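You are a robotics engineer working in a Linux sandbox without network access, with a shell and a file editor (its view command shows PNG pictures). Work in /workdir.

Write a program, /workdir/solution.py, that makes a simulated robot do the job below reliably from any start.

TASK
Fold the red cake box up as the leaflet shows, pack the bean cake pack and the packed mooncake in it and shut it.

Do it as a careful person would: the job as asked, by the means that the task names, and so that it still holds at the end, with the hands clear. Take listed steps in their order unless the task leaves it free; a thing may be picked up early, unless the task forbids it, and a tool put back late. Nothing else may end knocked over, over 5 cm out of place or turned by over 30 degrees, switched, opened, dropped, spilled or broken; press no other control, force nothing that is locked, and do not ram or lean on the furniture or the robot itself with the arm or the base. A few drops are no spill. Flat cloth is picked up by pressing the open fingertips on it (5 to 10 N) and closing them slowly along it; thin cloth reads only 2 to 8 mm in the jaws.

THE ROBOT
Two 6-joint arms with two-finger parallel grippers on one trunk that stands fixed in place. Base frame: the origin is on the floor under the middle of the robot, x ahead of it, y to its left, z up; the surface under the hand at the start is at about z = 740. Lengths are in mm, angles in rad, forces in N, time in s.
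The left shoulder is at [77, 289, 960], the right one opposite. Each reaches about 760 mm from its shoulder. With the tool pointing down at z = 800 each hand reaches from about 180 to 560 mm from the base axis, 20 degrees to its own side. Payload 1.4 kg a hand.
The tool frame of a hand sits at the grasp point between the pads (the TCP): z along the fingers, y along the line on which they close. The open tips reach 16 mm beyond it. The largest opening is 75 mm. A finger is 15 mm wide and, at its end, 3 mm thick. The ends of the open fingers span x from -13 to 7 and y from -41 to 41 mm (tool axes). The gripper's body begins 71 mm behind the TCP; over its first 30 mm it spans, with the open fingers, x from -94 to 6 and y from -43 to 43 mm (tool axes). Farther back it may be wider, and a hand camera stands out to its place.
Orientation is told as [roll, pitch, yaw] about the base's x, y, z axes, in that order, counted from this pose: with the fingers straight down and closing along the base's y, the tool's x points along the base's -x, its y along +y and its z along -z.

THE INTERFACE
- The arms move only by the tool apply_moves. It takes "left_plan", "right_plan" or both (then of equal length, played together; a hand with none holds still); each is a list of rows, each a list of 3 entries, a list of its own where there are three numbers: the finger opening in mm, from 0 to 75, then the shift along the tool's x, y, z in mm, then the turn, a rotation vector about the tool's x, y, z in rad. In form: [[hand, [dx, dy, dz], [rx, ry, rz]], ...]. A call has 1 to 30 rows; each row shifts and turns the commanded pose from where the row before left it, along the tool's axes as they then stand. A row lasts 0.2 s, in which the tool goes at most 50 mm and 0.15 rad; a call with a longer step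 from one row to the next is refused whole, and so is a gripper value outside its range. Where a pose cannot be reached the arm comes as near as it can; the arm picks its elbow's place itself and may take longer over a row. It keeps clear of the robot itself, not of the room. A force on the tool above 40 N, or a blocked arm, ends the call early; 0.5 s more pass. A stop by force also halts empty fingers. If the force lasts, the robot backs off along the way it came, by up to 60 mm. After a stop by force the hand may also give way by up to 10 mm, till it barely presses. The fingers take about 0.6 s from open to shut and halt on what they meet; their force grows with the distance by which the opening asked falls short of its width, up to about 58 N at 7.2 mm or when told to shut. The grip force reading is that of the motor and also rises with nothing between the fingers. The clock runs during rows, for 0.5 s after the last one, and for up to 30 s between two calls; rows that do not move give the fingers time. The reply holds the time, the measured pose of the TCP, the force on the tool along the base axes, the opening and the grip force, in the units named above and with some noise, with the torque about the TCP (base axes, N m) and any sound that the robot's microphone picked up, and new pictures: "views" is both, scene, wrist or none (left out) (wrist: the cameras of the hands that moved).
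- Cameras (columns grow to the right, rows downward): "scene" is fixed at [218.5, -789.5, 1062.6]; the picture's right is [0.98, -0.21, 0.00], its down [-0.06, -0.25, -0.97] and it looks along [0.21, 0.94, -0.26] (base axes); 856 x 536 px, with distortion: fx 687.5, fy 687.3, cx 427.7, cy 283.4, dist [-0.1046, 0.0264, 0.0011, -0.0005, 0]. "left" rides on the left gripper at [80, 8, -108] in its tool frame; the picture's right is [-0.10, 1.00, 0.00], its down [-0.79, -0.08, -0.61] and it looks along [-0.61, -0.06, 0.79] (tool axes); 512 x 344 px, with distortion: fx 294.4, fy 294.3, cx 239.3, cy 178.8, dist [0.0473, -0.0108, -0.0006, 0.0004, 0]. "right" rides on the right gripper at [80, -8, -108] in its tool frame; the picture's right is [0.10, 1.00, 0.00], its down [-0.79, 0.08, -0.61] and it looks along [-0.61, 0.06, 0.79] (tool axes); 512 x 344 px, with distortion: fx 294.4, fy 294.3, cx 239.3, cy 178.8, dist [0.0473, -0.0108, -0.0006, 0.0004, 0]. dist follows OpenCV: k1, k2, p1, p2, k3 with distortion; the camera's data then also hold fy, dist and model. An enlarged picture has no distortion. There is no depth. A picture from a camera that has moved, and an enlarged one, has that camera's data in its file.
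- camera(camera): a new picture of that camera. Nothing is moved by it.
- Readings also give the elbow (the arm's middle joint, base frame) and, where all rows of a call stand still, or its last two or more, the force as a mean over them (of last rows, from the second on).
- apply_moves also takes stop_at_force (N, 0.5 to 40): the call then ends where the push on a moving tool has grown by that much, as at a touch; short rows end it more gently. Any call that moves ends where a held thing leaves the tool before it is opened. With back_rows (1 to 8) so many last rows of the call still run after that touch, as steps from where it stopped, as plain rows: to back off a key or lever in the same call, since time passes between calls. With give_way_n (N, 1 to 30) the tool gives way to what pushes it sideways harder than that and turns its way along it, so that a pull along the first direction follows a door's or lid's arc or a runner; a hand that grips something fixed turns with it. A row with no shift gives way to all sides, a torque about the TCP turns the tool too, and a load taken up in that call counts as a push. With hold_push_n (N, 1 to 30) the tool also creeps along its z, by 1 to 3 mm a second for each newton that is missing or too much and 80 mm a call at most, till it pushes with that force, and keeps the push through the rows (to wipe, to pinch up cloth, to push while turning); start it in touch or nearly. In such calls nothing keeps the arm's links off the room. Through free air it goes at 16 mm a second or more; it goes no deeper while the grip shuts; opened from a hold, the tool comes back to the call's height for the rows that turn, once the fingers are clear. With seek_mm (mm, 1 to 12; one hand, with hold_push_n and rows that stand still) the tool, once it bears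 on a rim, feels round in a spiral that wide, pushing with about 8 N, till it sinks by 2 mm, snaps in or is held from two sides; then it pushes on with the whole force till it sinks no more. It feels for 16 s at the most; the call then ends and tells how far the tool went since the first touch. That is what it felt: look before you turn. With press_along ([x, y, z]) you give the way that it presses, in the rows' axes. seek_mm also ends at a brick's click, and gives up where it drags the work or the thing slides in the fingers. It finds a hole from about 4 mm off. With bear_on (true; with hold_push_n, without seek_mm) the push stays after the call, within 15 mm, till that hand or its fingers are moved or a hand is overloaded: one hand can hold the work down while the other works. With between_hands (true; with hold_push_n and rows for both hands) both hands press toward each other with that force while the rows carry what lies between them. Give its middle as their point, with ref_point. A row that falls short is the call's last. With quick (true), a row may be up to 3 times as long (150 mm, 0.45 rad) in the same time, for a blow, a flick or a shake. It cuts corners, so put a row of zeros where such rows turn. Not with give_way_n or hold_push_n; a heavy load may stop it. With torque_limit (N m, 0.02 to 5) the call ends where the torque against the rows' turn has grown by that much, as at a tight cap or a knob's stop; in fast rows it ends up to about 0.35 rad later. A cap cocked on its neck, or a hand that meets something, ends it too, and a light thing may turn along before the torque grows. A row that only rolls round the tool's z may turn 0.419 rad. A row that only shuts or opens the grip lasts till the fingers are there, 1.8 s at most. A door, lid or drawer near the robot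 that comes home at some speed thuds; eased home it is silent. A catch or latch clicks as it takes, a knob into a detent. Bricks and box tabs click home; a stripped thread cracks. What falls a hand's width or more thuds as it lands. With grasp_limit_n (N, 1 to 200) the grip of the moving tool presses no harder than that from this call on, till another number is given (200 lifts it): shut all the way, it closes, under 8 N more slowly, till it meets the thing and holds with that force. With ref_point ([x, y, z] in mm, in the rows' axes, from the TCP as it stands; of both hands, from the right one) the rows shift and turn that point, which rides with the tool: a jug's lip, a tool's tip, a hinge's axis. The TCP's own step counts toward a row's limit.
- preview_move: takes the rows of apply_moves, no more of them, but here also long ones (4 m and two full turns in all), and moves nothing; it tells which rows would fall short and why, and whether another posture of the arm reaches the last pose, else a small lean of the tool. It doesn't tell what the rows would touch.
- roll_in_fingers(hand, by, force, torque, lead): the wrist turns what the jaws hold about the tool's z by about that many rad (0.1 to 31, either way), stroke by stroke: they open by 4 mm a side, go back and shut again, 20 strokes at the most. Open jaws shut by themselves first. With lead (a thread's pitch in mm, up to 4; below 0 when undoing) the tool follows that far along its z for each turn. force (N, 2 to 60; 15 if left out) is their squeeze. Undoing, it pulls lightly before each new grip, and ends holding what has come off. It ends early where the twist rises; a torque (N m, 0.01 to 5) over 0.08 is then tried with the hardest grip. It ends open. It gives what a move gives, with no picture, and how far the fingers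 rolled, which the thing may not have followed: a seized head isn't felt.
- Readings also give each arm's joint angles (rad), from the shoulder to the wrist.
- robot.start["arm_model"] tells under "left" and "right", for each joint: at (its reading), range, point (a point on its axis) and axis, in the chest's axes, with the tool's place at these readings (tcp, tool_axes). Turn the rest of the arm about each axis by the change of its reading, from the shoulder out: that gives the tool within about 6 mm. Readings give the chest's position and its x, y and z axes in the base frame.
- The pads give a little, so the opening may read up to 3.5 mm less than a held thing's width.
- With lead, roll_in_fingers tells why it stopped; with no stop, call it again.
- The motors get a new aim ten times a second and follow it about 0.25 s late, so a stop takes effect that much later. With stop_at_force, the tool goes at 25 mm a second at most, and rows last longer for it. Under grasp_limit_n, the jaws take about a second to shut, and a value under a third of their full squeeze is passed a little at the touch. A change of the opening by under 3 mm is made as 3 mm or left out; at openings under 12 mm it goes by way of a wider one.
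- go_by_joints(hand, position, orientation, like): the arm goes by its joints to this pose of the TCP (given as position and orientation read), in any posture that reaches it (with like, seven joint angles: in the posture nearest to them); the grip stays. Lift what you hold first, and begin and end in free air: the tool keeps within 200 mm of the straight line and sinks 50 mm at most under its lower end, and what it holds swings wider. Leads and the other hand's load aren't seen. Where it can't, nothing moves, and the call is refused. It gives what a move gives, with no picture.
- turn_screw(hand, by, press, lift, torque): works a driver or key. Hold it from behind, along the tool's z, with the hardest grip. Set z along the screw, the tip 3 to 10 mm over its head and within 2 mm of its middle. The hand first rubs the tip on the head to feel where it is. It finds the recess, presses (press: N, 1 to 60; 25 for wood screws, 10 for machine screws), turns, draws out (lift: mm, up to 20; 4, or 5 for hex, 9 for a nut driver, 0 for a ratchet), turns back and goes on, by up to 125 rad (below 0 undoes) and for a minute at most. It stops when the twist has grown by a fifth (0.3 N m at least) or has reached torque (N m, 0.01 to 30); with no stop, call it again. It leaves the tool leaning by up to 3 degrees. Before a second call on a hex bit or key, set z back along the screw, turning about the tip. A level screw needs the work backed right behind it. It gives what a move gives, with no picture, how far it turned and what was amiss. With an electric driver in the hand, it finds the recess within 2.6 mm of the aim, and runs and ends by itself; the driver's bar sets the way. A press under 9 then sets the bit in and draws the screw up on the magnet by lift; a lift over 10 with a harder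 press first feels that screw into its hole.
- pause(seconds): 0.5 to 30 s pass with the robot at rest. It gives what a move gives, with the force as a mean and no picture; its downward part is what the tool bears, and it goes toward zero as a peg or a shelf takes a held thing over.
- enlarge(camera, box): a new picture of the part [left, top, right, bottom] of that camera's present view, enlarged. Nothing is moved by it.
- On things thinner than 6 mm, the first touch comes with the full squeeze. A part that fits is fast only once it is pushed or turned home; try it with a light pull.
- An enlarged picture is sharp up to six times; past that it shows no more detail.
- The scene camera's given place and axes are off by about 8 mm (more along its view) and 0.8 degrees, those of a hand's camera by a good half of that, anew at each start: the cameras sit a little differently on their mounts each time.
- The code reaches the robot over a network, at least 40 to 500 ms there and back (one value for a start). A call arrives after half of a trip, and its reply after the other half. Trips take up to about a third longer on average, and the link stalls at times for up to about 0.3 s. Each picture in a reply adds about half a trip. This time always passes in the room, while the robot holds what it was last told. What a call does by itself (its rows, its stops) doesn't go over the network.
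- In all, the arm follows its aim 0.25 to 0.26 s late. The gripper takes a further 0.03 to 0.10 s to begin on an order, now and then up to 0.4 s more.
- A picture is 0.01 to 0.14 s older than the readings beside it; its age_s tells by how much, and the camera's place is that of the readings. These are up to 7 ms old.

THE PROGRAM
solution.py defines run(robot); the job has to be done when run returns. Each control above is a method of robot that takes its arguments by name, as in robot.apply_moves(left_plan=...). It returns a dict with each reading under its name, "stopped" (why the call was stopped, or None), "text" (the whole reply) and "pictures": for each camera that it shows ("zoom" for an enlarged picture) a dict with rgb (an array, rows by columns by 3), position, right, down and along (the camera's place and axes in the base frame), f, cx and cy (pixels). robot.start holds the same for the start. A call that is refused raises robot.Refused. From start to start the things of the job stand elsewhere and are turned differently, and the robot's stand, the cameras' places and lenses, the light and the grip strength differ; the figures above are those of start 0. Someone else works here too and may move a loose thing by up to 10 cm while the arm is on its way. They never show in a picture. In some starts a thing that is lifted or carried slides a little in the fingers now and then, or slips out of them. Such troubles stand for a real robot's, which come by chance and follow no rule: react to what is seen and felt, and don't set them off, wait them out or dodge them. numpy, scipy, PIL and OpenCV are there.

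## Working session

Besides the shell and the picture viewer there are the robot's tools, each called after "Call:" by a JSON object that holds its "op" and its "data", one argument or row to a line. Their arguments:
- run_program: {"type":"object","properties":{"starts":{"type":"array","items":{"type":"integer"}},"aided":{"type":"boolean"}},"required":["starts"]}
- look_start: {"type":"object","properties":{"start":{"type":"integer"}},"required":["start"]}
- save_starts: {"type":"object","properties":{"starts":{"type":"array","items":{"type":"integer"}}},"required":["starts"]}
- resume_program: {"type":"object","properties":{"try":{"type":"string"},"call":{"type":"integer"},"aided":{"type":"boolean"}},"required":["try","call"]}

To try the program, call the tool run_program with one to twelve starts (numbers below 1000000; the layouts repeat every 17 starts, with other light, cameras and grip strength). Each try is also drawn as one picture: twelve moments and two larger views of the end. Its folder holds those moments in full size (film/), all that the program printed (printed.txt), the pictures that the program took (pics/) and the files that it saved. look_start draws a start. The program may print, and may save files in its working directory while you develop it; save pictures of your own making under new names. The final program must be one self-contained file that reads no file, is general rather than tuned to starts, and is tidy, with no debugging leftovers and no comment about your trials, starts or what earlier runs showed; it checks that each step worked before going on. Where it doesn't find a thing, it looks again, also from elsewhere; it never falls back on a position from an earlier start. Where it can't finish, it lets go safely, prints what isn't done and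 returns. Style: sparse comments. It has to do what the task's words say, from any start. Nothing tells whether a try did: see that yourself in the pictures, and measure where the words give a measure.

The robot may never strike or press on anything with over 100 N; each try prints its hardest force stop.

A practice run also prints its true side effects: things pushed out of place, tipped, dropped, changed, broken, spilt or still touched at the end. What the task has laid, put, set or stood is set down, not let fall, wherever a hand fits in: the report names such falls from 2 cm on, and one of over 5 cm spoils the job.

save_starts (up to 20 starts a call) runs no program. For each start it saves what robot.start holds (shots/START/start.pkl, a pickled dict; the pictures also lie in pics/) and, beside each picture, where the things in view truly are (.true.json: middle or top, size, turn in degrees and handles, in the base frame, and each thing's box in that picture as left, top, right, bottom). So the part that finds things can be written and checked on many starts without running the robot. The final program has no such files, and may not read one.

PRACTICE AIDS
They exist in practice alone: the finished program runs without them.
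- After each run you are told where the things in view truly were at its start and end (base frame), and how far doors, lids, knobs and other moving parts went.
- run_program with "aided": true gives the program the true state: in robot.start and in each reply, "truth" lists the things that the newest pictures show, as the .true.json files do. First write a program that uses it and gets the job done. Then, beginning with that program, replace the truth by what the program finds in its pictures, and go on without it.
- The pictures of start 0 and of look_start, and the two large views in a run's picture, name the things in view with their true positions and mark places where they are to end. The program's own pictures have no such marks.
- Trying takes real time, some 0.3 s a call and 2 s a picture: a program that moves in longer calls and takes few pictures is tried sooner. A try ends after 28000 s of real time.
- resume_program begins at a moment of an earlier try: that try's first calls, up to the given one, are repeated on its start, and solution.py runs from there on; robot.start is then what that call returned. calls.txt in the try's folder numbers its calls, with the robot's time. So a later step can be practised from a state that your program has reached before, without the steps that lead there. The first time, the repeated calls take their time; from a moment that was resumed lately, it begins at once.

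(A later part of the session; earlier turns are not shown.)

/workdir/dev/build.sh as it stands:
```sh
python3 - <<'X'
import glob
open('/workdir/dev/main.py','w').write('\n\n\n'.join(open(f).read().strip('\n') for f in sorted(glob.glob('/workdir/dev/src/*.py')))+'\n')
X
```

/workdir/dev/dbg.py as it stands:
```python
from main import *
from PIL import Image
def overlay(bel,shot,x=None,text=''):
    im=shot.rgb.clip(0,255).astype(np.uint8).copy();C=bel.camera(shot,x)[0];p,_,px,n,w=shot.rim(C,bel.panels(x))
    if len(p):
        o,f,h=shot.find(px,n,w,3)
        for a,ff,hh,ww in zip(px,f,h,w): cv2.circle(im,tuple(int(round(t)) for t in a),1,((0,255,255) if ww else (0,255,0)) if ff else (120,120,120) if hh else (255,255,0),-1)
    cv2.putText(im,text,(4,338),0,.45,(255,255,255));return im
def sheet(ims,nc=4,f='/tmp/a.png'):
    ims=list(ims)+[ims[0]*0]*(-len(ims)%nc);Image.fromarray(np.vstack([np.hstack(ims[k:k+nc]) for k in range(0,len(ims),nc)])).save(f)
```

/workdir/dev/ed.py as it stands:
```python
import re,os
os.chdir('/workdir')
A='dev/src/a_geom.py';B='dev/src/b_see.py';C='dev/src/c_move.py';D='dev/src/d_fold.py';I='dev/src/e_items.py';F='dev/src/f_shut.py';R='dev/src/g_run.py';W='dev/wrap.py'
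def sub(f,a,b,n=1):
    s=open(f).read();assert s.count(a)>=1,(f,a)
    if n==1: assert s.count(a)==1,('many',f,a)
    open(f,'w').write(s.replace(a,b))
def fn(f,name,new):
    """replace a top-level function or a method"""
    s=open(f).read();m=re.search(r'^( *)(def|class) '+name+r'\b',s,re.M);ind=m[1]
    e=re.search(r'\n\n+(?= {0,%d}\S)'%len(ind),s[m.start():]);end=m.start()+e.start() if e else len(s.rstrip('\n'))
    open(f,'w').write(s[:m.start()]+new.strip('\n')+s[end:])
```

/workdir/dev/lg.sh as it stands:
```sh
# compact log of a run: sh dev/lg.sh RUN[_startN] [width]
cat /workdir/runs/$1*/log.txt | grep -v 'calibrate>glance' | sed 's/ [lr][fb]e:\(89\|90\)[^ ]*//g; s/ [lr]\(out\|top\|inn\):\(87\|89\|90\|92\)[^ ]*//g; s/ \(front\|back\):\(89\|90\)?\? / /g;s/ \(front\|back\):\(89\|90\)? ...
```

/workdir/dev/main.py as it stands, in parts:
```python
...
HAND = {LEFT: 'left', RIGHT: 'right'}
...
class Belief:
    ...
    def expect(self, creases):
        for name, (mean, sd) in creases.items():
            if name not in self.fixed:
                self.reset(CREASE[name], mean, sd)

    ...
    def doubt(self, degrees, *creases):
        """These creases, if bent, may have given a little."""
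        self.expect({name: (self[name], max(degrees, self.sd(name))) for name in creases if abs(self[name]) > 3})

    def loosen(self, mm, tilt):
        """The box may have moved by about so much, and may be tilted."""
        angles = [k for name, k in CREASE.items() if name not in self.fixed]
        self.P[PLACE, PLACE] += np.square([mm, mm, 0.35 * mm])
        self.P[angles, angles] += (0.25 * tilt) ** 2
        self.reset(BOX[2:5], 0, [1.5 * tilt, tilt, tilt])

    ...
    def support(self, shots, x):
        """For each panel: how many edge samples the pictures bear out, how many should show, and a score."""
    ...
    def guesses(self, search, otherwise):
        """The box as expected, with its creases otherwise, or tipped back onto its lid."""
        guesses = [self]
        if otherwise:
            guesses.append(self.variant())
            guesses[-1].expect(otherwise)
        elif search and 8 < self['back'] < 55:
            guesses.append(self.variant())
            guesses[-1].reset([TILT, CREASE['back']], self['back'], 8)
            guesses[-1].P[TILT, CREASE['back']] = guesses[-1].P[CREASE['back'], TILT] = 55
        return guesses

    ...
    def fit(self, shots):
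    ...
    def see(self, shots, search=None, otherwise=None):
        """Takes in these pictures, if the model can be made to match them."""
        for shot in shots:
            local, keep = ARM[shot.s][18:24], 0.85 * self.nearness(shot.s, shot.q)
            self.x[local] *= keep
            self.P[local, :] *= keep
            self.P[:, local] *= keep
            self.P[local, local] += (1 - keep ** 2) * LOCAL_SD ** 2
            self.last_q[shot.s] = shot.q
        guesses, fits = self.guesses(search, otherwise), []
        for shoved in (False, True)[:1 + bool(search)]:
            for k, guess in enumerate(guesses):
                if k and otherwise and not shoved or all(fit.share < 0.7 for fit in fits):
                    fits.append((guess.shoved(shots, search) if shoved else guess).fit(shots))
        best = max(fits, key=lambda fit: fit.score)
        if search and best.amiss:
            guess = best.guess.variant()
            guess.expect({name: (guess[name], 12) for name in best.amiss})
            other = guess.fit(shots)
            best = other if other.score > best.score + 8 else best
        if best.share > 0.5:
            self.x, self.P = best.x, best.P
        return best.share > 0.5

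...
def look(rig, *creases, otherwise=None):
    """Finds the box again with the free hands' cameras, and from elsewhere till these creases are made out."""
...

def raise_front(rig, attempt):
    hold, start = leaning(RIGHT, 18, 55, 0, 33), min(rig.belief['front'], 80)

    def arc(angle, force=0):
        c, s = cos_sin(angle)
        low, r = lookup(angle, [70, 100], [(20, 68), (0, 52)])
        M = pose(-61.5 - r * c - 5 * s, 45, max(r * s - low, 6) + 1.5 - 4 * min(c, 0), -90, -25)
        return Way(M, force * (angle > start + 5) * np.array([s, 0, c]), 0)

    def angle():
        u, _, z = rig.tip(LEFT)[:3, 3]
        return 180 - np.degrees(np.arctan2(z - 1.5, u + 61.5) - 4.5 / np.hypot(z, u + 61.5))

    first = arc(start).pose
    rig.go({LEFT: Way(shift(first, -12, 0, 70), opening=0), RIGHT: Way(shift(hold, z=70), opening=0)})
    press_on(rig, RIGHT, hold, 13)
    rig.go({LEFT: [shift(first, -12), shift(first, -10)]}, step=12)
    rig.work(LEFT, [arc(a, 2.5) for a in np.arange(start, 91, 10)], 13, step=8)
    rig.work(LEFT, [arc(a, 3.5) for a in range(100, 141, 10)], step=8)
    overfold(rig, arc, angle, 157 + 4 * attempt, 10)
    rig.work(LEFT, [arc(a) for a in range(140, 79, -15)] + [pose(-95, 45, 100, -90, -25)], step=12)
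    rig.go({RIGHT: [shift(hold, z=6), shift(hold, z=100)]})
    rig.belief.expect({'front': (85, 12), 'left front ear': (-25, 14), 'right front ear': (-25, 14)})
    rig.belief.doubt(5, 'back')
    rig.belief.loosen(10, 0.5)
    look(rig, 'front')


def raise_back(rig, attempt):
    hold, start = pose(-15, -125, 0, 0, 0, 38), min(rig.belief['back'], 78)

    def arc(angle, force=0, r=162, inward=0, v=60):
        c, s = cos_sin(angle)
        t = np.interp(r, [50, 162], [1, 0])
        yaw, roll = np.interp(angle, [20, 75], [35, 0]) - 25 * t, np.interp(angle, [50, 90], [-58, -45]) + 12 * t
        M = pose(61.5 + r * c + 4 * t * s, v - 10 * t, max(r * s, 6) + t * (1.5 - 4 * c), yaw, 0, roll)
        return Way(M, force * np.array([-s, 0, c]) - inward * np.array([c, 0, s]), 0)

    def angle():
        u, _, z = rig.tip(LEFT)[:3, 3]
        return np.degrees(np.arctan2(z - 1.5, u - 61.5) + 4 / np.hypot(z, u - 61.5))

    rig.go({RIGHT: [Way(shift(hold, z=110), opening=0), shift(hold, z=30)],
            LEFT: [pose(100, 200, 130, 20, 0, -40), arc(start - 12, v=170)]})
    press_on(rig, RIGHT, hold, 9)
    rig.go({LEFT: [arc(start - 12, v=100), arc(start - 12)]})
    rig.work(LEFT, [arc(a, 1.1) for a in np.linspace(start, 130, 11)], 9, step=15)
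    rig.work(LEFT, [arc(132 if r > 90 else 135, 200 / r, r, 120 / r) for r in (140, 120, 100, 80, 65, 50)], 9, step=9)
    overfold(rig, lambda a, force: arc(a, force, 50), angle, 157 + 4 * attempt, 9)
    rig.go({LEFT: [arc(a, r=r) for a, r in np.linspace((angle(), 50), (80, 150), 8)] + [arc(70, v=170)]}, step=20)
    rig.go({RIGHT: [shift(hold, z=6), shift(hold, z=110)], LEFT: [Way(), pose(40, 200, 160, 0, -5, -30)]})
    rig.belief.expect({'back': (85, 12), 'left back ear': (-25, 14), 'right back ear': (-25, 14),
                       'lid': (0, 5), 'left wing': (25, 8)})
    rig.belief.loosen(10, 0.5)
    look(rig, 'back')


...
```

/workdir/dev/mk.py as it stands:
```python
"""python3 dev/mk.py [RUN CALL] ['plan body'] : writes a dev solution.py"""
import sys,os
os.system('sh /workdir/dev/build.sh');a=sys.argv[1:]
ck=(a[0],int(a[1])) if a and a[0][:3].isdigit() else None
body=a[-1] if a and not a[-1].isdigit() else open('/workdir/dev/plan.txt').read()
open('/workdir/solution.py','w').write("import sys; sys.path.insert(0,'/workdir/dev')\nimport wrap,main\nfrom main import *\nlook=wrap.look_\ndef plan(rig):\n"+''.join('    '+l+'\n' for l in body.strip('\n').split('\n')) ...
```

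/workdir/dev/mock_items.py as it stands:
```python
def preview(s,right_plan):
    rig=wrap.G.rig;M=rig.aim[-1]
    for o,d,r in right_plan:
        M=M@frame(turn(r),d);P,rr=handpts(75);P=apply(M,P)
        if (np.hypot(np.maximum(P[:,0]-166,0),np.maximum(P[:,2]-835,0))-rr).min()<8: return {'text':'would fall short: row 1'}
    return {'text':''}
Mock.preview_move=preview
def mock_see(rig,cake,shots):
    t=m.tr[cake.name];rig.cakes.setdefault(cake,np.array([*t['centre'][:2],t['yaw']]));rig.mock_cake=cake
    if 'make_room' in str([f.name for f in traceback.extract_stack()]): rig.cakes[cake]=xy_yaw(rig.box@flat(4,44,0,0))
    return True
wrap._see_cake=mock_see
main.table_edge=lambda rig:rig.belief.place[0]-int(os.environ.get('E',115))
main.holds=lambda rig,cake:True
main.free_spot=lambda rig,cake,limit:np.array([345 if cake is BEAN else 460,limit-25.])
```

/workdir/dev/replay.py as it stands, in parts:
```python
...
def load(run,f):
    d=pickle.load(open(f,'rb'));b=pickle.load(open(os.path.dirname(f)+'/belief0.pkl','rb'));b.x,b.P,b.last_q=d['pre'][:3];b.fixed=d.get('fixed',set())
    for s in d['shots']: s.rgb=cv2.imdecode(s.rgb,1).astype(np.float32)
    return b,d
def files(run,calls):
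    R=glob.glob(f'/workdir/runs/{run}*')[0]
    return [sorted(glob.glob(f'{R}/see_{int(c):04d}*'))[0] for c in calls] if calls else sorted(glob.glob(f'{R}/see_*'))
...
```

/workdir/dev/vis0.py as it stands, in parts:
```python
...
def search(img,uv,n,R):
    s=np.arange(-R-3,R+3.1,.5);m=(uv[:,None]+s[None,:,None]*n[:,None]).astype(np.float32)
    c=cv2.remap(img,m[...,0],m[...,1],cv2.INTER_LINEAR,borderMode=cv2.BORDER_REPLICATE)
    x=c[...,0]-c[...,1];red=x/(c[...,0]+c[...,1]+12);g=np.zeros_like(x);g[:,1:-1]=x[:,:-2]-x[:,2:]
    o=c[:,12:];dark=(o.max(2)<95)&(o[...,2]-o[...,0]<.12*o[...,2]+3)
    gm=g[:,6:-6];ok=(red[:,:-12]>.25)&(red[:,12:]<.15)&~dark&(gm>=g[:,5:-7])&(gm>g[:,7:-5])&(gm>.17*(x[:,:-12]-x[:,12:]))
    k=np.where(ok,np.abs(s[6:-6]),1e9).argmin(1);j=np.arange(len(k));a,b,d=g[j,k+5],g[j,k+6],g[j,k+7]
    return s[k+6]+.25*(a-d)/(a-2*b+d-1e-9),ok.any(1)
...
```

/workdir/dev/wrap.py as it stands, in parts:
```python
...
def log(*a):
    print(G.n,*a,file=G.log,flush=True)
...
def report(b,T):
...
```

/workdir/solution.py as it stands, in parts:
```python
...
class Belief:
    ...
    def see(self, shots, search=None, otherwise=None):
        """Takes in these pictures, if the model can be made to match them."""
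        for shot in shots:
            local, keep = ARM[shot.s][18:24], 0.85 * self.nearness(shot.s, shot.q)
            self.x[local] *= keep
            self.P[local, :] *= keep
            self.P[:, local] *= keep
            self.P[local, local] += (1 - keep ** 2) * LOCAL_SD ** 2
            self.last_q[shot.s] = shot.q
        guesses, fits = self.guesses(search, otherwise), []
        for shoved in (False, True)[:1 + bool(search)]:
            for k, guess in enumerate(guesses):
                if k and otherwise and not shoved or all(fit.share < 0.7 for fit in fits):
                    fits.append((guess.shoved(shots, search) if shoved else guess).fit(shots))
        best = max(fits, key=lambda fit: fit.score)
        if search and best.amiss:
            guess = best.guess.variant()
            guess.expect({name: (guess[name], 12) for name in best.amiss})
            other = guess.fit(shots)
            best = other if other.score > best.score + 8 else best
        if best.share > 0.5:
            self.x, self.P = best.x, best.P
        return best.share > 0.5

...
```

```bash
cd /workdir; python3 - <<'E'
exec(open('dev/ed.py').read())
sub(B,"        elif search and 8 < self['back'] < 55:","        if search and 8 < self['back'] < 55:")
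sub(B,"if k and otherwise and not shoved or all(","if k == 1 and otherwise and not shoved or all(")
sub(D,"""def raise_front(rig, attempt):""",'''def see_raised(rig, wall):
    """A wall that has gone all the way has pushed its ears back; one that has not has left them as they were."""
    ears = [f'{side} {wall} ear' for side in HAND.values()]
    otherwise = {wall: (55, 14), **{ear: (rig.belief[ear], 3) for ear in ears}}
    rig.belief.expect({wall: (85, 12), **{ear: (-25, 14) for ear in ears}})
    rig.belief.loosen(10, 0.5)
    look(rig, wall, otherwise=otherwise)


def raise_front(rig, attempt):''')
sub(D,"""    rig.belief.expect({'front': (85, 12), 'left front ear': (-25, 14), 'right front ear': (-25, 14)})
    rig.belief.doubt(5, 'back')
    rig.belief.loosen(10, 0.5)
    look(rig, 'front')
""","""    rig.belief.doubt(5, 'back')
    see_raised(rig, 'front')
""")
sub(D,"""    rig.belief.expect({'back': (85, 12), 'left back ear': (-25, 14), 'right back ear': (-25, 14),
                       'lid': (0, 5), 'left wing': (25, 8)})
    rig.belief.loosen(10, 0.5)
    look(rig, 'back')
""","""    rig.belief.expect({'lid': (0, 5), 'left wing': (25, 8)})
    see_raised(rig, 'back')
""")
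E
sh dev/build.sh; cat dev/replay.py | cut -c1-240
cat > /tmp/t4.py <<'E'
import glob,pickle,sys,numpy as np
sys.path.insert(0,'/workdir/dev');import main
for d in sorted(glob.glob('runs/11[48]_start*')+glob.glob('runs/10[78]_start*')):
    out=[];p0=None;last=0;mx=0
    for f in sorted(glob.glob(d+'/see_*.pkl')):
        s=pickle.load(open(f,'rb'));t=[v for k,v in s['truth'].items() if 'leaflet' in k]
        if not t: continue
        p=np.array([*t[0]['centre'][:2],t[0]['yaw']])
        if p0 is None: p0=p;lp=p
        if np.abs(p-lp).max()>3: out.append(f"{s['n']}:{s['where'].split('>')[-2][:11] if '>' in s['where'] else s['where']}{(p-p0).round()}");lp=p
    print(d[5:],int(d.split('start')[1])%17,p0,*out)
E
python3 /tmp/t4.py
```

```text
"""python3 dev/replay.py RUN CALL... : refit saved looks; overlays to /tmp/a.png"""
import sys,os,glob,pickle,time;sys.path.insert(0,'/workdir/dev');os.system('sh /workdir/dev/build.sh')
import wrap
from dbg import *
def load(run,f):
    d=pickle.load(open(f,'rb'));b=pickle.load(open(os.path.dirname(f)+'/belief0.pkl','rb'));b.x,b.P,b.last_q=d['pre'][:3];b.fixed=d.get('fixed',set())
    for s in d['shots']: s.rgb=cv2.imdecode(s.rgb,1).astype(np.float32)
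    return b,d
def files(run,calls):
    R=glob.glob(f'/workdir/runs/{run}*')[0]
    return [sorted(glob.glob(f'{R}/see_{int(c):04d}*'))[0] for c in calls] if calls else sorted(glob.glob(f'{R}/see_*'))
if __name__=='__main__':
    ims=[]
    for f in files(sys.argv[1],sys.argv[2:]):
        b,d=load(sys.argv[1],f);t=time.time()
        if os.environ.get('OLD'): b.x=d['post'];ok=d['ok']
        else: ok=b.see(d['shots'],*d['a'],**d['k'])
        h,n,sc=np.sum(b.support(d['shots'],b.x),1);print(d['n'],d['where'],ok,f'{h:.0f}/{n:.0f} {sc:.0f}',wrap.report(b,d['truth']),f'{time.time()-t:.0f}s')
        ims+=[overlay(b,s,text=f"{d['n']} {HAND[s.s]}") for s in d['shots']]
    sheet(ims[:12],2 if len(ims)<5 else 3 if len(ims)==6 else 4)
107_start34 0 None
107_start37 3 None
107_start38 4 None
107_start40 6 None
107_start41 7 None
107_start43 9 None
107_start44 10 [799. 151. -92.]
107_start46 12 None
108_start47 13 None
108_start49 15 [754.  75. -91.]
108_start50 16 None
108_start51 0 [797. 106. -93.]
108_start52 1 None
108_start55 4 [751.  77. -91.]
108_start59 8 [705. 241. -89.]
108_start61 10 None
114_start106 4 None
114_start110 8 None
114_start112 10 None
114_start113 11 [748.  48. -89.]
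118_start114 12 None
118_start115 13 None
118_start116 14 [749. 210. -90.]
118_start117 15 None
118_start118 16 None
118_start119 0 None
118_start121 2 None
118_start123 4 None
118_start124 5 None
118_start126 7 [845. 106. -88.]
118_start127 8 [697. 244. -87.] 482:press_lid[11. -4. -2.]
118_start144 8 [716. 240. -90.]
```

```bash
cd /workdir; cat > /tmp/t5.py <<'E'
import sys;sys.path.insert(0,'/workdir/dev')
from replay import *
import re
from multiprocessing import Pool
def one(a):
    run,call,wall=a
    b,d=load(run,files(run,[call])[0]);t=time.time()
    o={wall:(55,14),**{f'{s} {wall} ear':(0,3) for s in('left','right')}}
    ok=b.see(d['shots'],d['a'][0],o)
    h,n,sc=np.sum(b.support(d['shots'],b.x),1)
    return f"{run} {call} {wall} {ok} {h:.0f}/{n:.0f} {sc:.0f} {wrap.report(b,d['truth'])} {time.time()-t:.0f}s"
J=[]
for f in sorted(glob.glob('/workdir/runs/118_start*/log.txt')):
    run=f.split('/')[-2];seen=set()
    for l in open(f):
        m=re.match(r'(\d+) raise_(front|back)(>look)? lr',l)
        if m and m[2] not in seen: seen.add(m[2]);J.append((run,int(m[1]),m[2]))
print(os.cpu_count())
with Pool(4) as p:
    for r in p.imap(one,J): print(r)
E
OMP_NUM_THREADS=1 python3 /tmp/t5.py 2>&1 | cut -c1-200
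```

```text
2
118_start114 129 front True 399/489 263 [362 101  -2] d[-11   1   1] front:89 back:16? lid:-3? tuck:-9? lfe:-36 lbe:0(3) lwin:25 rfe:-37 22s
118_start114 147 back True 422/462 291 [359 100  -1] d[-12   0   1] front:89? back:86? lid:-6? tuck:-9(1) lfe:-36 lbe:-22 lwin:26~2 rfe:-36 rbe:-21? 20s
118_start115 166 front True 487/634 315 [464 139  -4] d[-1  8  1] tilt6 front:92(86) back:3(17) lid:-4? lfe:-19 lbe:12(4) lwin:34? rfe:-20 24s
118_start115 184 back True 421/459 298 [457 137  -3] d[-5  6  1] front:83? back:85? lid:-6? lfe:-18 lbe:-20 lwin:26 rfe:-18 rbe:-19? 38s
118_start116 219 front True 419/528 257 [371 137  -1] d[-10   7   1] front:85 back:17? lid:-3? lfe:-19 lwin:26? rfe:-20 23s
118_start116 237 back True 445/487 295 [370 138  -0] d[-10   8   2] front:75? back:87? tuck:12(1) lfe:-19 lbe:-20? lwin:23(21) rfe:-20 rbe:-20 59s
118_start117 148 front True 476/554 314 [387 101  -7] d[-2 -9 -1] front:76 back:18? lid:-3? lbe:0(3) lwin:25? 13s
118_start117 187 back True 534/584 378 [380 101  -3] d[-2 -9 -1] front:88? back:86? lfe:-38 lbe:-18? lwin:27 rfe:-39 rbe:-19 33s
118_start118 170 front True 429/508 285 [372 133  -3] d[-18  -8  -2] front:86 back:17? tuck:-3? lfe:-26 lwin:25? rfe:-26 23s
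118_start118 188 back True 408/440 279 [369 133  -3] d[-18  -7  -3] front:79? back:88? lid:3? lfe:-26 lbe:-21? lwin:22 rfe:-26 rbe:-20 35s
118_start119 142 front True 429/494 295 [402 133 -16] d[-9  2  0] front:55 back:14? lid:-4? lwin:25? 18s
118_start119 182 back True 429/477 309 [381 134  -1] d[-10   2  -0] front:81? back:88? lfe:-37 lbe:-20 lwin:24 rfe:-37 rbe:-19? 57s
118_start121 180 front True 409/470 272 [458 138 -19] d[10  1 -0] front:55 back:17 lwin:25? 13s
118_start121 224 back True 307/585 159 [434 134  -5] d[ 9 -1 -1] front:90? back:87? lid:3? lfe:-39~5(0) lbe:-18? lwin:28(25) rfe:-41(1) rbe:-18 60s
118_start123 225 front True 468/554 295 [368 140  -2] d[-12  -0  -0] front:86 back:17? tuck:3~2? lfe:-27 lbe:1 lwin:26? rfe:-28 22s
118_start123 243 back True 433/491 300 [366 139  -2] d[-13  -1  -1] front:80? back:86? tuck:3 lfe:-27 lbe:-17? lwin:25 rfe:-28 rbe:-17 35s
118_start124 155 front True 413/510 261 [379 138  -3] d[11 -3 -0] tilt7 T8 front:85 back:18 lfe:-33 lwin:25? rfe:-34 31s
118_start124 173 back True 461/515 306 [374 139  -2] d[12 -3 -1] front:85? back:87? lfe:-34 lbe:-17 lwin:26 rfe:-34 rbe:-16? 18s
118_start126 144 front True 606/688 411 [408 103  -2] d[ -1 -10  -0] tilt11 T11 front:84 back:14(17) lid:-4? lfe:-15 lwin:25? rfe:-16 20s
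118_start126 162 back True 401/462 277 [405 103  -2] d[-1 -9 -1] front:82? back:85? lfe:-16 lbe:-17? lwin:24 rfe:-16 rbe:-17 19s
118_start127 180 front True 449/508 300 [370 134  -2] d[-9 -1  0] front:88 back:28? lfe:-35 lwin:26 rfe:-36 11s
118_start127 197 back True 409/466 276 [366 133  -1] d[-11  -2  -0] front:87? back:85? lfe:-35 lbe:-19 lwin:26 rfe:-35 rbe:-19? 16s
118_start144 178 front True 539/612 374 [372 134  -4] d[-8 -2 -0] front:88 back:28? lfe:-34 lwin:26? rfe:-34 12s
118_start144 195 back True 460/530 321 [375 131  -7] d[-9 -3  0] front:80? back:89? lfe:-34 lbe:-21? lwin:21 rfe:-34 rbe:-21 20s
```

```bash
cd /workdir; cat > /tmp/t6.py <<'E'
import glob,re,collections
for f in sorted(glob.glob('runs/10[78]_start*/log.txt')+glob.glob('runs/11[48]_start*/log.txt')+glob.glob('runs/119_start*/log.txt')):
    c=collections.OrderedDict();last=None
    for l in open(f):
        m=re.match(r'(\d+) (\S+) (lr|l|r) ',l)
        if m and m[2].endswith('look'):
            p=m[2].split('>');k=p[-2] if len(p)>1 else p[0]
            if k=='see_raised': k=p[-3]
            n=int(m[1])
            if not(last and last[0]==k and n-last[1]<=4): c[k]=c.get(k,0)+1
            last=k,n
    norm=dict(bend_wing=1,bend_back=1,bend_front=1,raise_front=1,raise_back=1,fold_ear=4,bend_side=2,bend_outer=1,nudge_back=1,lock_side=2,flatten_wing=1,fold_wing=2,fold_tuck=1,crease_tuck=1,press_lid=1,tilt_front=0,ensure=0)
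    print(f[5:-8],*[f'{k}:{v}' for k,v in c.items() if k in norm and v>norm[k]])
E
python3 /tmp/t6.py; for s in 117 119; do sh dev/lg.sh 118_start$s | grep -B1 -A1 raise_front | cut -c1-170; done
```

```text
107_start34 nudge_back:6
107_start37 fold_ear:5
107_start38 nudge_back:6 tilt_front:1
107_start40 tilt_front:1
107_start41 bend_front:2 raise_front:2 tilt_front:1
107_start43 raise_front:2 tilt_front:1
107_start44 bend_front:4 tilt_front:1
107_start46 raise_front:2 fold_ear:5 tilt_front:1
108_start47
108_start49 bend_front:3 raise_front:2 tilt_front:1
108_start50 raise_front:2 tilt_front:1 fold_wing:4
108_start51
108_start52 raise_front:2
108_start55 bend_front:2 raise_front:2 tilt_front:1 crease_tuck:2
108_start59 tilt_front:1
108_start61 fold_wing:3
114_start106 bend_front:2 tilt_front:1
114_start110
114_start112 bend_front:2 tilt_front:1 fold_wing:3
114_start113 tilt_front:1 fold_wing:3
118_start114 tilt_front:1
118_start115
118_start116 tilt_front:1
118_start117 raise_front:2 tilt_front:1
118_start118
118_start119 raise_front:2
118_start121 raise_front:2
118_start123 bend_front:2
118_start124 tilt_front:1
118_start126
118_start127 tilt_front:1
118_start144 tilt_front:1 flatten_wing:2
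134 drag_blank>shove lr  478/528 [373 101   2] d[-1 -8 -0] front:17 back:15? lid:-3? lbe:0(3) lwin:25 2s
148 raise_front lr  466/544 [387 101  -7] d[-2 -9 -1] front:76 back:18? lid:-3? lbe:0(3) lwin:25? 7s
153 drag_blank>shove lr  410/500 [378 102  -3] d[-4 -8 -1] front:76 back:18? lid:-4? lbe:0(3) lwin:25? 2s
169 raise_front lr  561/631 [380 101  -3] d[-2 -9 -1] tilt2 front:92 back:17? lid:-4? lfe:-38 lbe:0(3) lwin:25 rfe:-39(-36) 13s
187 raise_back lr  535/583 [380 101  -3] d[-2 -9 -1] front:87? back:86? lfe:-38 lbe:-18? lwin:27 rfe:-38 rbe:-19 37s
129 drag_blank>shove lr  449/519 [370 136   1] d[-9  2  1] front:18 back:11? lid:-3? lwin:25
142 raise_front lr  423/494 [402 133 -16] d[-9  2  0] front:55 back:14? lid:-4? lwin:25? 22s
147 drag_blank>shove lr  382/437 [380 133   0] d[-10   2   0] front:55 back:15? lid:-4? lwin:25 1s
164 raise_front lr  373/495 [383 133  -1] d[-11   1   1] tilt10 front:106(89) back:5(17) lid:-5? lfe:-42(-36) lwin:25? rfe:-46~2(-36) 8s
182 raise_back lr  430/471 [381 134  -1] d[-10   2  -0] front:81? back:88? lfe:-37 lbe:-19 lwin:24(22) rfe:-37 rbe:-19? 52s
```

```bash
cd /workdir; grep -h "tilt[0-9]" runs/10[78]_start*/log.txt runs/11[48]_start*/log.txt | wc -l; grep "tilt[4-9]\|tilt[1-9][0-9]" runs/10[78]_start*/log.txt runs/11[48]_start*/log.txt | grep " lr " | sed 's/runs.//;s/.log.txt:/ /' | cut -c1-170
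```

```text
37
107_start37 125 raise_front>look lr  365/479 [415 103  -3] d[ 0 -1 -0] tilt11 front:104(88) back:3(17) lid:-3? tuck:-6? lfe:-35(-29) lwin:25? rfe:-34(-29) 3s
107_start41 189 raise_front>look lr  573/642 [410  99  -1] d[ -2 -10  -1] tilt13 T14 front:87 back:17 lid:-5? lfe:-34 lbe:1(4) lwin:26? rfe:-34 9s
107_start43 191 raise_front>look lr  523/575 [387 137  -7] d[-2 -0 -1] tilt18 T20 front:86(89) back:20 lfe:-37 lwin:25? rfe:-37 7s
107_start44 241 bend_front>look lr  430/533 [375 153 -13] d[-16   4   1] tilt8 front:31(19) back:4? lid:-4? lbe:1 lwin:27? 5s
107_start44 263 raise_front>look lr  534/645 [376 138  -2] d[-14   4   2] tilt6 front:94(88) back:4(14) lid:-5? lfe:-39(-33) lbe:1(4) lwin:27? rfe:-42~2(-33) 3s
107_start44 280 look lr  513/624 [377 138  -2] d[-13   6   1] tilt8 T3 front:94(88) back:5(14) lid:-5? lfe:-38(-33) lbe:1 lwin:27? rfe:-41(-33) 0s
108_start47 167 raise_front>look lr  537/695 [450 138  -1] d[-3  7  2] tilt6 front:95(88) back:1(17) lid:-4? lfe:-40(-34) lbe:0(3) lwin:25? rfe:-39(-34) 5s
108_start51 145 drag_blank>shove>look lr  381/505 [377 134   0] d[-7  1  0] tilt7 front:95(85) back:9(17) lid:-12? lfe:-16 lbe:5 lwin:25? rfe:-2~2(-15) 3s
108_start52 147 raise_front>look lr  698/769 [378 121  -4] d[-4 -8 -1] tilt16 T17 front:81 back:17 lfe:-14 lwin:25? rfe:-12 16s
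108_start52 162 raise_front>look lr  652/722 [377 120  -4] d[-5 -9 -1] tilt17 T18 front:89 back:18 lfe:-37 lwin:25? rfe:-36 11s
108_start61 160 raise_front>look lr  341/416 [373 137  -3] d[-17   4   1] tilt10 front:99(84) back:4(16) lid:-4? lfe:-16 lbe:0(3) lwin:25? rfe:-17(-14) 5s
114_start112 178 raise_front>look lr  398/504 [373 135  -2] d[-17   5   2] tilt13 front:108(87) back:2(16) lid:-4? lfe:-34(-27) lbe:1(4) lwin:26? rfe:-37(-27) 4s
118_start115 166 raise_front>look lr  485/632 [464 140  -4] d[-1  9  1] tilt6 front:92(86) back:3(17) lid:-4? lfe:-19 lbe:12(4) lwin:34? rfe:-20 20s
118_start119 124 bend_front>look lr  416/506 [380 123  -7] d[-8 -1 -0] tilt9 front:27(15) back:2(13) lwin:25? 11s
118_start119 164 raise_front>look lr  373/495 [383 133  -1] d[-11   1   1] tilt10 front:106(89) back:5(17) lid:-5? lfe:-42(-36) lwin:25? rfe:-46~2(-36) 8s
118_start124 155 raise_front>look lr  411/509 [379 138  -3] d[11 -3 -0] tilt7 T8 front:85 back:18 lfe:-33 lwin:25? rfe:-34 17s
118_start126 144 raise_front>look lr  607/687 [408 103  -2] d[ -1 -10  -0] tilt11 T11 front:84 back:14(17) lid:-4? lfe:-16 lwin:25? rfe:-16 8s
```

```bash
cd /workdir; python3 - <<'E'
exec(open('dev/ed.py').read())
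sub(B,"""        guesses, fits = self.guesses(search, otherwise), []
        for shoved in (False, True)[:1 + bool(search)]:
            for k, guess in enumerate(guesses):
                if k == 1 and otherwise and not shoved or all(fit.share < 0.7 for fit in fits):
                    fits.append((guess.shoved(shots, search) if shoved else guess).fit(shots))
""","""        guesses = self.guesses(search, otherwise)
        fits = [guess.fit(shots) for guess in guesses]
        for guess in guesses:
            if search and all(fit.share < 0.7 for fit in fits):
                fits.append(guess.shoved(shots, search).fit(shots))
""")
E
cat > /tmp/t7.py <<'E'
import sys;sys.path.insert(0,'/workdir/dev')
from replay import *
import re
from multiprocessing import Pool
def one(a):
    run,call,wall,old=a
    b,d=load(run,files(run,[call])[0]);t=time.time()
    o={wall:(55,14),**{f'{s} {wall} ear':(0,3) for s in('left','right')}} if wall else None
    ok=b.see(d['shots'],d['a'][0],o)
    h,n,sc=np.sum(b.support(d['shots'],b.x),1)
    return f"{run} {call} OLD {old}\n               NEW {h:.0f}/{n:.0f} {wrap.report(b,d['truth'])} {time.time()-t:.0f}s"
J=[]
for f in sorted(glob.glob('/workdir/runs/10[78]_start*/log.txt')+glob.glob('/workdir/runs/11[48]_start*/log.txt')):
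    run=f.split('/')[-2]
    for l in open(f):
        m=re.match(r'(\d+) \S*(raise_front|bend_front|bend_back|shove)>look lr  (.*)',l)
        if m and (re.search('tilt([4-9]|1\d)',l) and ' T' not in l or run in('118_start114','118_start116','118_start117') and 'back:' in l): J.append((run,int(m[1]),'front' if m[2]=='raise_front' else None,m[3]))
with Pool(2) as p:
    for r in p.imap(one,J): print(r)
E
OMP_NUM_THREADS=1 python3 /tmp/t7.py 2>&1 | cut -c1-170
```

```text
/tmp/t7.py:17: SyntaxWarning: invalid escape sequence '\d'
  if m and (re.search('tilt([4-9]|1\d)',l) and ' T' not in l or run in('118_start114','118_start116','118_start117') and 'back:' in l): J.append((run,int(m[1]),'front' if
107_start37 125 OLD 365/479 [415 103  -3] d[ 0 -1 -0] tilt11 front:104(88) back:3(17) lid:-3? tuck:-6? lfe:-35(-29) lwin:25? rfe:-34(-29) 3s
               NEW 422/491 [414 102  -3] d[-1 -2 -0] tilt11 T11 front:86 back:14(17) lid:-3? tuck:-6? lfe:-29 lwin:25? rfe:-29 9s
107_start44 241 OLD 430/533 [375 153 -13] d[-16   4   1] tilt8 front:31(19) back:4? lid:-4? lbe:1 lwin:27? 5s
               NEW 483/537 [374 155 -13] d[-17   6   1] tilt8 T8 front:20 back:10? lid:-4? lbe:1 lwin:27? 4s
107_start44 263 OLD 534/645 [376 138  -2] d[-14   4   2] tilt6 front:94(88) back:4(14) lid:-5? lfe:-39(-33) lbe:1(4) lwin:27? rfe:-42~2(-33) 3s
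               NEW 563/638 [371 138  -2] d[-19   4   2] tilt6 T6 front:88 back:9(14) lid:-5? lfe:-33 lbe:1 lwin:27? rfe:-35 9s
108_start47 167 OLD 537/695 [450 138  -1] d[-3  7  2] tilt6 front:95(88) back:1(17) lid:-4? lfe:-40(-34) lbe:0(3) lwin:25? rfe:-39(-34) 5s
               NEW 554/678 [447 138  -1] d[-6  7  2] tilt6 T6 front:88 back:8(17) lid:-3? lfe:-34 lbe:5 lwin:34? rfe:-34 17s
108_start51 145 OLD 381/505 [377 134   0] d[-7  1  0] tilt7 front:95(85) back:9(17) lid:-12? lfe:-16 lbe:5 lwin:25? rfe:-2~2(-15) 3s
               NEW 413/481 [376 135   0] d[-8  2  0] tilt7 T7 front:84 back:15 lid:-12? lfe:-15 lbe:5 lwin:25? rfe:-16 6s
108_start61 160 OLD 341/416 [373 137  -3] d[-17   4   1] tilt10 front:99(84) back:4(16) lid:-4? lfe:-16 lbe:0(3) lwin:25? rfe:-17(-14) 5s
               NEW 380/429 [373 137  -3] d[-17   4   1] tilt10 T10 front:84 back:14 lid:-4? lfe:-13 lbe:0(3) lwin:25? rfe:-14 10s
114_start112 178 OLD 398/504 [373 135  -2] d[-17   5   2] tilt13 front:108(87) back:2(16) lid:-4? lfe:-34(-27) lbe:1(4) lwin:26? rfe:-37(-27) 4s
               NEW 457/513 [372 135  -2] d[-18   5   2] tilt13 T13 front:86 back:15 lid:-4? lfe:-27 lbe:1(4) lwin:26? rfe:-28 9s
118_start114 87 OLD 513/577 [323  90  -9] d[-8  1  0] back:22? lwin:25? 6s
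               NEW 512/577 [322  90  -9] d[-9  1  0] back:21? lwin:26? 7s
118_start114 92 OLD 511/554 [360  98  -3] d[-9  2  0] back:19? lwin:25? 0s
               NEW 510/552 [359  98  -3] d[-10   2   0] back:19? lwin:25? 2s
118_start114 102 OLD 386/520 [340 142 -24] d[-8 -0  0] front:27~2(24) back:11? lbe:0(3) lwin:25? 7s
               NEW 388/501 [340 141 -24] d[-8 -1  0] front:23~3 back:11? lbe:0(3) lwin:25? 7s
118_start114 107 OLD 332/420 [351 119 -10] d[-10   2   1] front:26 back:13? tuck:-10? lbe:0(3) lwin:25 2s
               NEW 330/419 [351 119 -10] d[-10   2   1] front:26 back:13? tuck:-10? lbe:0(3) lwin:25 3s
118_start114 112 OLD 325/397 [362 101  -2] d[-11   1   0] front:26 back:16? tuck:-9? lbe:0(3) lwin:25 2s
               NEW 331/400 [362 101  -2] d[-11   1   0] front:27 back:15? tuck:-9? lbe:0(3) lwin:25 4s
118_start114 129 OLD 401/488 [362 101  -2] d[-11   1   1] front:89 back:16? lid:-3? tuck:-9? lfe:-36 lbe:0(3) lwin:25 rfe:-37 16s
               NEW 403/491 [361 101  -2] d[-12   1   1] front:89 back:16? tuck:-9? lfe:-36 lbe:0(3) lwin:25 rfe:-37 15s
118_start115 166 OLD 485/632 [464 140  -4] d[-1  9  1] tilt6 front:92(86) back:3(17) lid:-4? lfe:-19 lbe:12(4) lwin:34? rfe:-20 20s
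               NEW 510/626 [461 139  -4] d[-4  8  1] tilt6 T6 front:85 back:9(17) lid:-4? lfe:-18 lbe:11(4) lwin:34? rfe:-17 16s
118_start116 181 OLD 475/509 [286 136  -7] d[-7  5  1] back:22 lwin:26? 3s
               NEW 473/505 [285 136  -7] d[-8  5  1] back:21 lwin:26? 5s
118_start116 187 OLD 485/561 [368 135   3] d[-8  8  1] back:19? lwin:26 6s
               NEW 486/559 [367 135   3] d[-9  8  1] back:18? lwin:26 4s
118_start116 197 OLD 464/529 [350 179 -15] d[-9  6  1] front:17 back:16? lwin:26? 12s
               NEW 462/526 [350 179 -15] d[-9  6  1] front:17 back:16? lwin:26? 7s
118_start116 202 OLD 446/527 [368 136   2] d[-9  7  1] front:17 back:16? lid:-3? lwin:26 4s
               NEW 444/524 [367 136   2] d[-10   7   1] front:17 back:15? lwin:26 4s
118_start116 219 OLD 430/526 [371 137  -1] d[-10   7   1] front:85 back:17? lid:-3? tuck:12~2? lfe:-19 lwin:26? rfe:-20 20s
               NEW 419/528 [371 137  -1] d[-10   7   1] front:85 back:17? lid:-3? lfe:-19 lwin:26? rfe:-20 15s
118_start117 113 OLD 541/572 [329  91 -11] d[ 1 -8 -1] back:22? lwin:25? 5s
               NEW 541/571 [329  91 -11] d[ 1 -8 -1] back:21? lwin:25? 5s
118_start117 119 OLD 520/561 [368 103  -2] d[ 1 -8 -1] back:20? lwin:24? 0s
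               NEW 520/559 [367 103  -2] d[-0 -8 -1] back:19? lwin:25? 2s
118_start117 129 OLD 468/524 [361 128 -14] d[-0 -9 -1] front:17 back:13? lbe:0(3) lwin:25? 8s
               NEW 468/527 [361 127 -14] d[ -0 -10  -1] front:17 back:12? lbe:0(3) lwin:25? 5s
118_start117 134 OLD 478/528 [373 101   2] d[-1 -8 -0] front:17 back:15? lid:-3? lbe:0(3) lwin:25 2s
               NEW 475/524 [373 101   2] d[-1 -8 -0] front:17 back:14? lbe:0(3) lwin:25 4s
118_start117 148 OLD 466/544 [387 101  -7] d[-2 -9 -1] front:76 back:18? lid:-3? lbe:0(3) lwin:25? 7s
               NEW 476/554 [387 101  -7] d[-2 -9 -1] front:76 back:18? lid:-3? lbe:0(3) lwin:25? 10s
118_start117 153 OLD 410/500 [378 102  -3] d[-4 -8 -1] front:76 back:18? lid:-4? lbe:0(3) lwin:25? 2s
               NEW 411/495 [378 102  -3] d[-4 -8 -1] front:76 back:18? lid:-4? lbe:0(3) lwin:25? 3s
118_start117 169 OLD 561/631 [380 101  -3] d[-2 -9 -1] tilt2 front:92 back:17? lid:-4? lfe:-38 lbe:0(3) lwin:25 rfe:-39(-36) 13s
               NEW 567/633 [380 101  -3] d[-2 -9 -1] tilt2 front:92 back:17? lid:-4? lfe:-38 lbe:0(3) lwin:25 rfe:-39(-36) 13s
118_start119 124 OLD 416/506 [380 123  -7] d[-8 -1 -0] tilt9 front:27(15) back:2(13) lwin:25? 11s
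               NEW 433/502 [380 125  -7] d[-8  1  0] tilt9 T8 front:17 back:9(13) lwin:25? 4s
118_start119 164 OLD 373/495 [383 133  -1] d[-11   1   1] tilt10 front:106(89) back:5(17) lid:-5? lfe:-42(-36) lwin:25? rfe:-46~2(-36) 8s
               NEW 433/509 [382 133  -1] d[-12   1   1] tilt10 T11 front:87 back:16 lid:-4? lfe:-36 lwin:25? rfe:-36 10s
```

```bash
cd /workdir; python3 - <<'E'
exec(open('dev/ed.py').read())
sub(B,"best = max(fits, key=lambda fit: fit.score)","best = max(fits, key=lambda fit: fit.score + 8 * (fit.guess is self))")
E
python3 dev/mk.py "wrap.G.watch=('close_lid','crease_tuck')
$(cat dev/plan.txt)"; cat solution.py; timeout 500 python3 dev/mock2.py 1 2>&1 | tail -5
```

```text
import sys; sys.path.insert(0,'/workdir/dev')
import wrap,main
from main import *
look=wrap.look_
def plan(rig):
    wrap.G.watch=('close_lid','crease_tuck')
    if not rig.places: prepare(rig);wrap.checkpoint(rig)
    if not rig.locked=={1,-1} or rig.holder and not rig.belief['right wing']>50: fold_box(rig)
    if not all(c in rig.cakes and in_box(rig,c) is not None for c in (BEAN,MOONCAKE)): pack_cakes(rig)
    shut_box(rig)
def run(robot): wrap.run(robot,plan,None)
!! fold_ear:1184 | body-cam 28
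!! fold_ear:1186 | body-cam 26
!! lock_side:1311 | j5-j5 18
!! fold_tuck:1729 | l lean 9
!! fold_tuck:1732 | l lean 8
```

Call:
{"op": "run_program", "data": {
  "starts": [128,129,130,131,132,133,134,135,136,137,138,139],
  "aided": true
}}

```text
start 128: the program ran to its end; ended at 1156 s after 503 calls; force stops 0; side effects: none; picture: runs/119_start128/film.png
truly, at the start (base frame, mm): red cake box middle [311.0, 195.0, 741.0], turned -92.0 degrees; bean cake pack middle [317.0, -83.0, 750.0], turned -63.0 degrees; red cake box inside top [315.0, 195.0, 743.0], turned -92.0 degrees; packed mooncake middle [537.0, -97.0, 751.0], turned 52.0 degrees; yellow t-shirt middle [477.0, -406.0, 766.0], its own corners (two of the hem, then the upper outer ends) [[495.0, -414.0, 741.0], [461.0, -356.0, 741.0], [439.0, -319.0, 745.0], [543.0, -479.0, 741.0]], the middle of its top edge [476.0, -291.0, 741.0], 24% lying open; red cake box front wall middle [215.0, 198.0, 741.0], turned to 0.0 degrees (shut 90.0, open 0.0); red cake box right front ear middle [213.0, 85.0, 741.0], turned to -0.0 degrees (shut 90.0, open 0.0); red cake box right outer wall middle [307.0, 73.0, 741.0], turned to 0.0 degrees (shut 90.0, open 0.0); red cake box left front ear middle [220.0, 310.0, 741.0], turned to -0.0 degrees (shut 90.0, open 0.0); red cake box left outer wall middle [314.0, 318.0, 741.0], turned to 0.0 degrees (shut 90.0, open 0.0); red cake box back wall middle [406.0, 193.0, 741.0], turned to -0.0 degrees (shut 90.0, open 0.0); red cake box right wall top middle [306.0, 35.0, 741.0], turned to 0.0 degrees (shut 90.0, open 0.0); red cake box left wall top middle [315.0, 355.0, 741.0], turned to 0.0 degrees (shut 90.0, open 0.0); red cake box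 right back ear middle [402.0, 80.0, 741.0], turned to 0.0 degrees (shut 90.0, open 0.0); red cake box left back ear middle [408.0, 305.0, 741.0], turned to 0.0 degrees (shut 90.0, open 0.0); red cake box right inner wall middle [305.0, -1.0, 741.0], turned to 0.0 degrees (shut 90.0, open 0.0)
truly, at the end (base frame, mm): red cake box right wall top middle [403.0, -18.0, 809.0], turned to 93.7 degrees (shut 90.0, open 0.0); red cake box left wall top middle [399.0, 152.0, 809.0], turned to 93.7 degrees (shut 90.0, open 0.0); red cake box right outer wall middle [403.0, -21.0, 776.0], turned to 89.6 degrees (shut 90.0, open 0.0); red cake box right lid wing middle [404.0, -9.0, 782.0], turned to 91.3 degrees (shut 90.0, open 0.0); red cake box left outer wall middle [399.0, 156.0, 776.0], turned to 89.6 degrees (shut 90.0, open 0.0); red cake box right inner wall middle [403.0, -14.0, 776.0], turned to 85.7 degrees (shut 90.0, open 0.0); red cake box left lid wing middle [400.0, 144.0, 782.0], turned to 91.2 degrees (shut 90.0, open 0.0); red cake box left inner wall middle [399.0, 149.0, 776.0], turned to 85.7 degrees (shut 90.0, open 0.0); red cake box lid middle [401.0, 67.0, 807.0], turned to 91.1 degrees (shut 90.0, open 0.0); red cake box front wall middle [339.0, 66.0, 775.0], turned to 89.3 degrees (shut 90.0, open 0.0); red cake box tuck flap middle [342.0, 66.0, 774.0], turned to 88.5 degrees (shut 90.0, open 0.0); red cake box back wall middle [462.0, 69.0, 776.0], turned to 91.1 degrees (shut 90.0, open 0.0); yellow t-shirt middle [477.0, -406.0, 766.0], its own corners (two of the hem, then the upper outer ends) [[495.0, -414.0, 741.0], [461.0, -356.0, 741.0], [439.0, -320.0, 745.0], [543.0, -479.0, 741.0]], the middle of its top edge [475.0, -291.0, 741.0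], 24% lying open
truly, parts that move: red cake box front wall turns from 90 (shut) to 0 (open) degrees: 0 at the start, 0 to 159.3 on the way, 89.3 at the end; red cake box right front ear turns from 90 (shut) to 0 (open) degrees: -0 at the start, -70.9 to 172 on the way, 89.5 at the end; red cake box right outer wall turns from 90 (shut) to 0 (open) degrees: 0 at the start, 0 to 90.5 on the way, 89.6 at the end; red cake box left front ear turns from 90 (shut) to 0 (open) degrees: -0 at the start, -70.9 to 170.8 on the way, 89.5 at the end; red cake box left outer wall turns from 90 (shut) to 0 (open) degrees: 0 at the start, -0.1 to 90.4 on the way, 89.6 at the end; red cake box back wall turns from 90 (shut) to 0 (open) degrees: -0 at the start, -0 to 150 on the way, 91.1 at the end; red cake box right wall top turns from 90 (shut) to 0 (open) degrees: 0 at the start, 0 to 99.2 on the way, 93.7 at the end; red cake box left wall top turns from 90 (shut) to 0 (open) degrees: 0 at the start, 0 to 98.4 on the way, 93.7 at the end
setting the packed mooncake aside: the packed mooncake is out of sight
calls 503 t 1155.4 real 1937

start 129: the program ran to its end; ended at 1085 s after 490 calls; force stops 0; side effects: none; picture: runs/119_start129/film.png
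truly, at the start (base frame, mm): red cake box middle [391.0, 180.0, 741.0], turned -104.0 degrees; bean cake pack middle [476.0, -198.0, 750.0], turned -91.0 degrees; red cake box inside top [395.0, 179.0, 743.0], turned -104.0 degrees; packed mooncake middle [324.0, -206.0, 751.0], turned 41.0 degrees; yellow t-shirt middle [477.0, -506.0, 766.0], its own corners (two of the hem, then the upper outer ends) [[495.0, -514.0, 741.0], [461.0, -456.0, 741.0], [439.0, -419.0, 745.0], [543.0, -579.0, 741.0]], the middle of its top edge [476.0, -391.0, 741.0], 24% lying open; red cake box front wall middle [298.0, 202.0, 741.0], turned to 0.0 degrees (shut 90.0, open 0.0); red cake box right front ear middle [273.0, 93.0, 742.0], turned to -0.0 degrees (shut 90.0, open 0.0); red cake box right outer wall middle [362.0, 61.0, 741.0], turned to -0.0 degrees (shut 90.0, open 0.0); red cake box right wall top middle [353.0, 25.0, 741.0], turned to 0.0 degrees (shut 90.0, open 0.0); red cake box left front ear middle [325.0, 311.0, 741.0], turned to -0.0 degrees (shut 90.0, open 0.0); red cake box right inner wall middle [345.0, -11.0, 741.0], turned to 0.0 degrees (shut 90.0, open 0.0); red cake box back wall middle [484.0, 158.0, 741.0], turned to -0.0 degrees (shut 90.0, open 0.0); red cake box left outer wall middle [419.0, 299.0, 741.0], turned to 0.0 degrees (shut 90.0, open 0.0); red cake box right back ear middle [456.0, 49.0, 741.0], turned to 0.0 degrees (shut 90.0, open 0.0); red cake box left wall top middle [428.0, 335.0, 741.0], turned to 0.0 degrees (shut 90.0, open 0.0); red cake box left back ear middle [509.0, 267.0, 741.0], turned to 0.0 degrees (shut 90.0, open 0.0)
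truly, at the end (base frame, mm): red cake box middle [401.0, 65.0, 741.0], turned -89.0 degrees; red cake box left wall top middle [400.0, 150.0, 809.0], turned to 92.7 degrees (shut 90.0, open 0.0); red cake box right wall top middle [402.0, -20.0, 810.0], turned to 82.6 degrees (shut 90.0, open 0.0); red cake box left outer wall middle [400.0, 154.0, 776.0], turned to 89.6 degrees (shut 90.0, open 0.0); red cake box left lid wing middle [401.0, 142.0, 782.0], turned to 90.7 degrees (shut 90.0, open 0.0); red cake box left inner wall middle [400.0, 146.0, 776.0], turned to 86.7 degrees (shut 90.0, open 0.0); red cake box right outer wall middle [402.0, -23.0, 776.0], turned to 89.6 degrees (shut 90.0, open 0.0); red cake box right lid wing middle [403.0, -12.0, 782.0], turned to 90.2 degrees (shut 90.0, open 0.0); red cake box right inner wall middle [402.0, -16.0, 777.0], turned to 96.7 degrees (shut 90.0, open 0.0); red cake box lid middle [402.0, 65.0, 807.0], turned to 91.1 degrees (shut 90.0, open 0.0); red cake box front wall middle [339.0, 64.0, 775.0], turned to 89.2 degrees (shut 90.0, open 0.0); red cake box tuck flap middle [342.0, 64.0, 774.0], turned to 88.6 degrees (shut 90.0, open 0.0); red cake box back wall middle [462.0, 66.0, 776.0], turned to 91.1 degrees (shut 90.0, open 0.0); yellow t-shirt middle [477.0, -506.0, 766.0], its own corners (two of the hem, then the upper outer ends) [[495.0, -514.0, 741.0], [461.0, -456.0, 741.0], [439.0, -419.0, 745.0], [543.0, -579.0, 741.0]], the middle of its top edge [476.0, -391.0, 741.0], 24% lying open
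truly, parts that move: red cake box front wall turns from 90 (shut) to 0 (open) degrees: 0 at the start, 0 to 153.4 on the way, 89.2 at the end; red cake box right front ear turns from 90 (shut) to 0 (open) degrees: -0 at the start, -50.9 to 172 on the way, 89.6 at the end; red cake box right outer wall turns from 90 (shut) to 0 (open) degrees: -0 at the start, -0 to 90.5 on the way, 89.6 at the end; red cake box right wall top turns from 90 (shut) to 0 (open) degrees: 0 at the start, 0 to 99.2 on the way, 82.6 at the end; red cake box left front ear turns from 90 (shut) to 0 (open) degrees: -0 at the start, -50.9 to 170.6 on the way, 89.5 at the end; red cake box right inner wall turns from 90 (shut) to 0 (open) degrees: 0 at the start, 0 to 115.4 on the way, 96.7 at the end; red cake box back wall turns from 90 (shut) to 0 (open) degrees: -0 at the start, -0 to 149.5 on the way, 91.1 at the end; red cake box left outer wall turns from 90 (shut) to 0 (open) degrees: 0 at the start, 0 to 90.4 on the way, 89.6 at the end
calls 490 t 1084.0 real 1916

start 130: the program ran to its end; ended at 938 s after 450 calls; force stops 0; side effects: none; picture: runs/119_start130/film.png
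truly, at the start (base frame, mm): red cake box middle [298.0, -2.0, 741.0], turned -90.0 degrees; bean cake pack middle [460.0, -225.0, 750.0], turned -129.0 degrees; red cake box inside top [302.0, -2.0, 743.0], turned -90.0 degrees; packed mooncake middle [354.0, -341.0, 751.0], turned 140.0 degrees; red cake box front wall middle [202.0, -2.0, 741.0], turned to 0.0 degrees (shut 90.0, open 0.0); red cake box left outer wall middle [297.0, 121.0, 741.0], turned to 0.0 degrees (shut 90.0, open 0.0); red cake box left front ear middle [202.0, 110.0, 741.0], turned to -0.0 degrees (shut 90.0, open 0.0); red cake box back wall middle [393.0, -1.0, 741.0], turned to -0.0 degrees (shut 90.0, open 0.0); red cake box right inner wall middle [299.0, -198.0, 741.0], turned to 0.0 degrees (shut 90.0, open 0.0); red cake box left wall top middle [296.0, 158.0, 741.0], turned to 0.0 degrees (shut 90.0, open 0.0); red cake box left back ear middle [391.0, 112.0, 741.0], turned to 0.0 degrees (shut 90.0, open 0.0); red cake box right wall top middle [299.0, -161.0, 741.0], turned to 0.0 degrees (shut 90.0, open 0.0); red cake box right outer wall middle [298.0, -124.0, 741.0], turned to 0.0 degrees (shut 90.0, open 0.0); red cake box right front ear middle [204.0, -115.0, 741.0], turned to -0.0 degrees (shut 90.0, open 0.0); red cake box left inner wall middle [296.0, 195.0, 741.0], turned to 0.0 degrees (shut 90.0, open 0.0); red cake box right back ear middle [393.0, -113.0, 741.0], turned to 0.0 degrees (shut 90.0, open 0.0)
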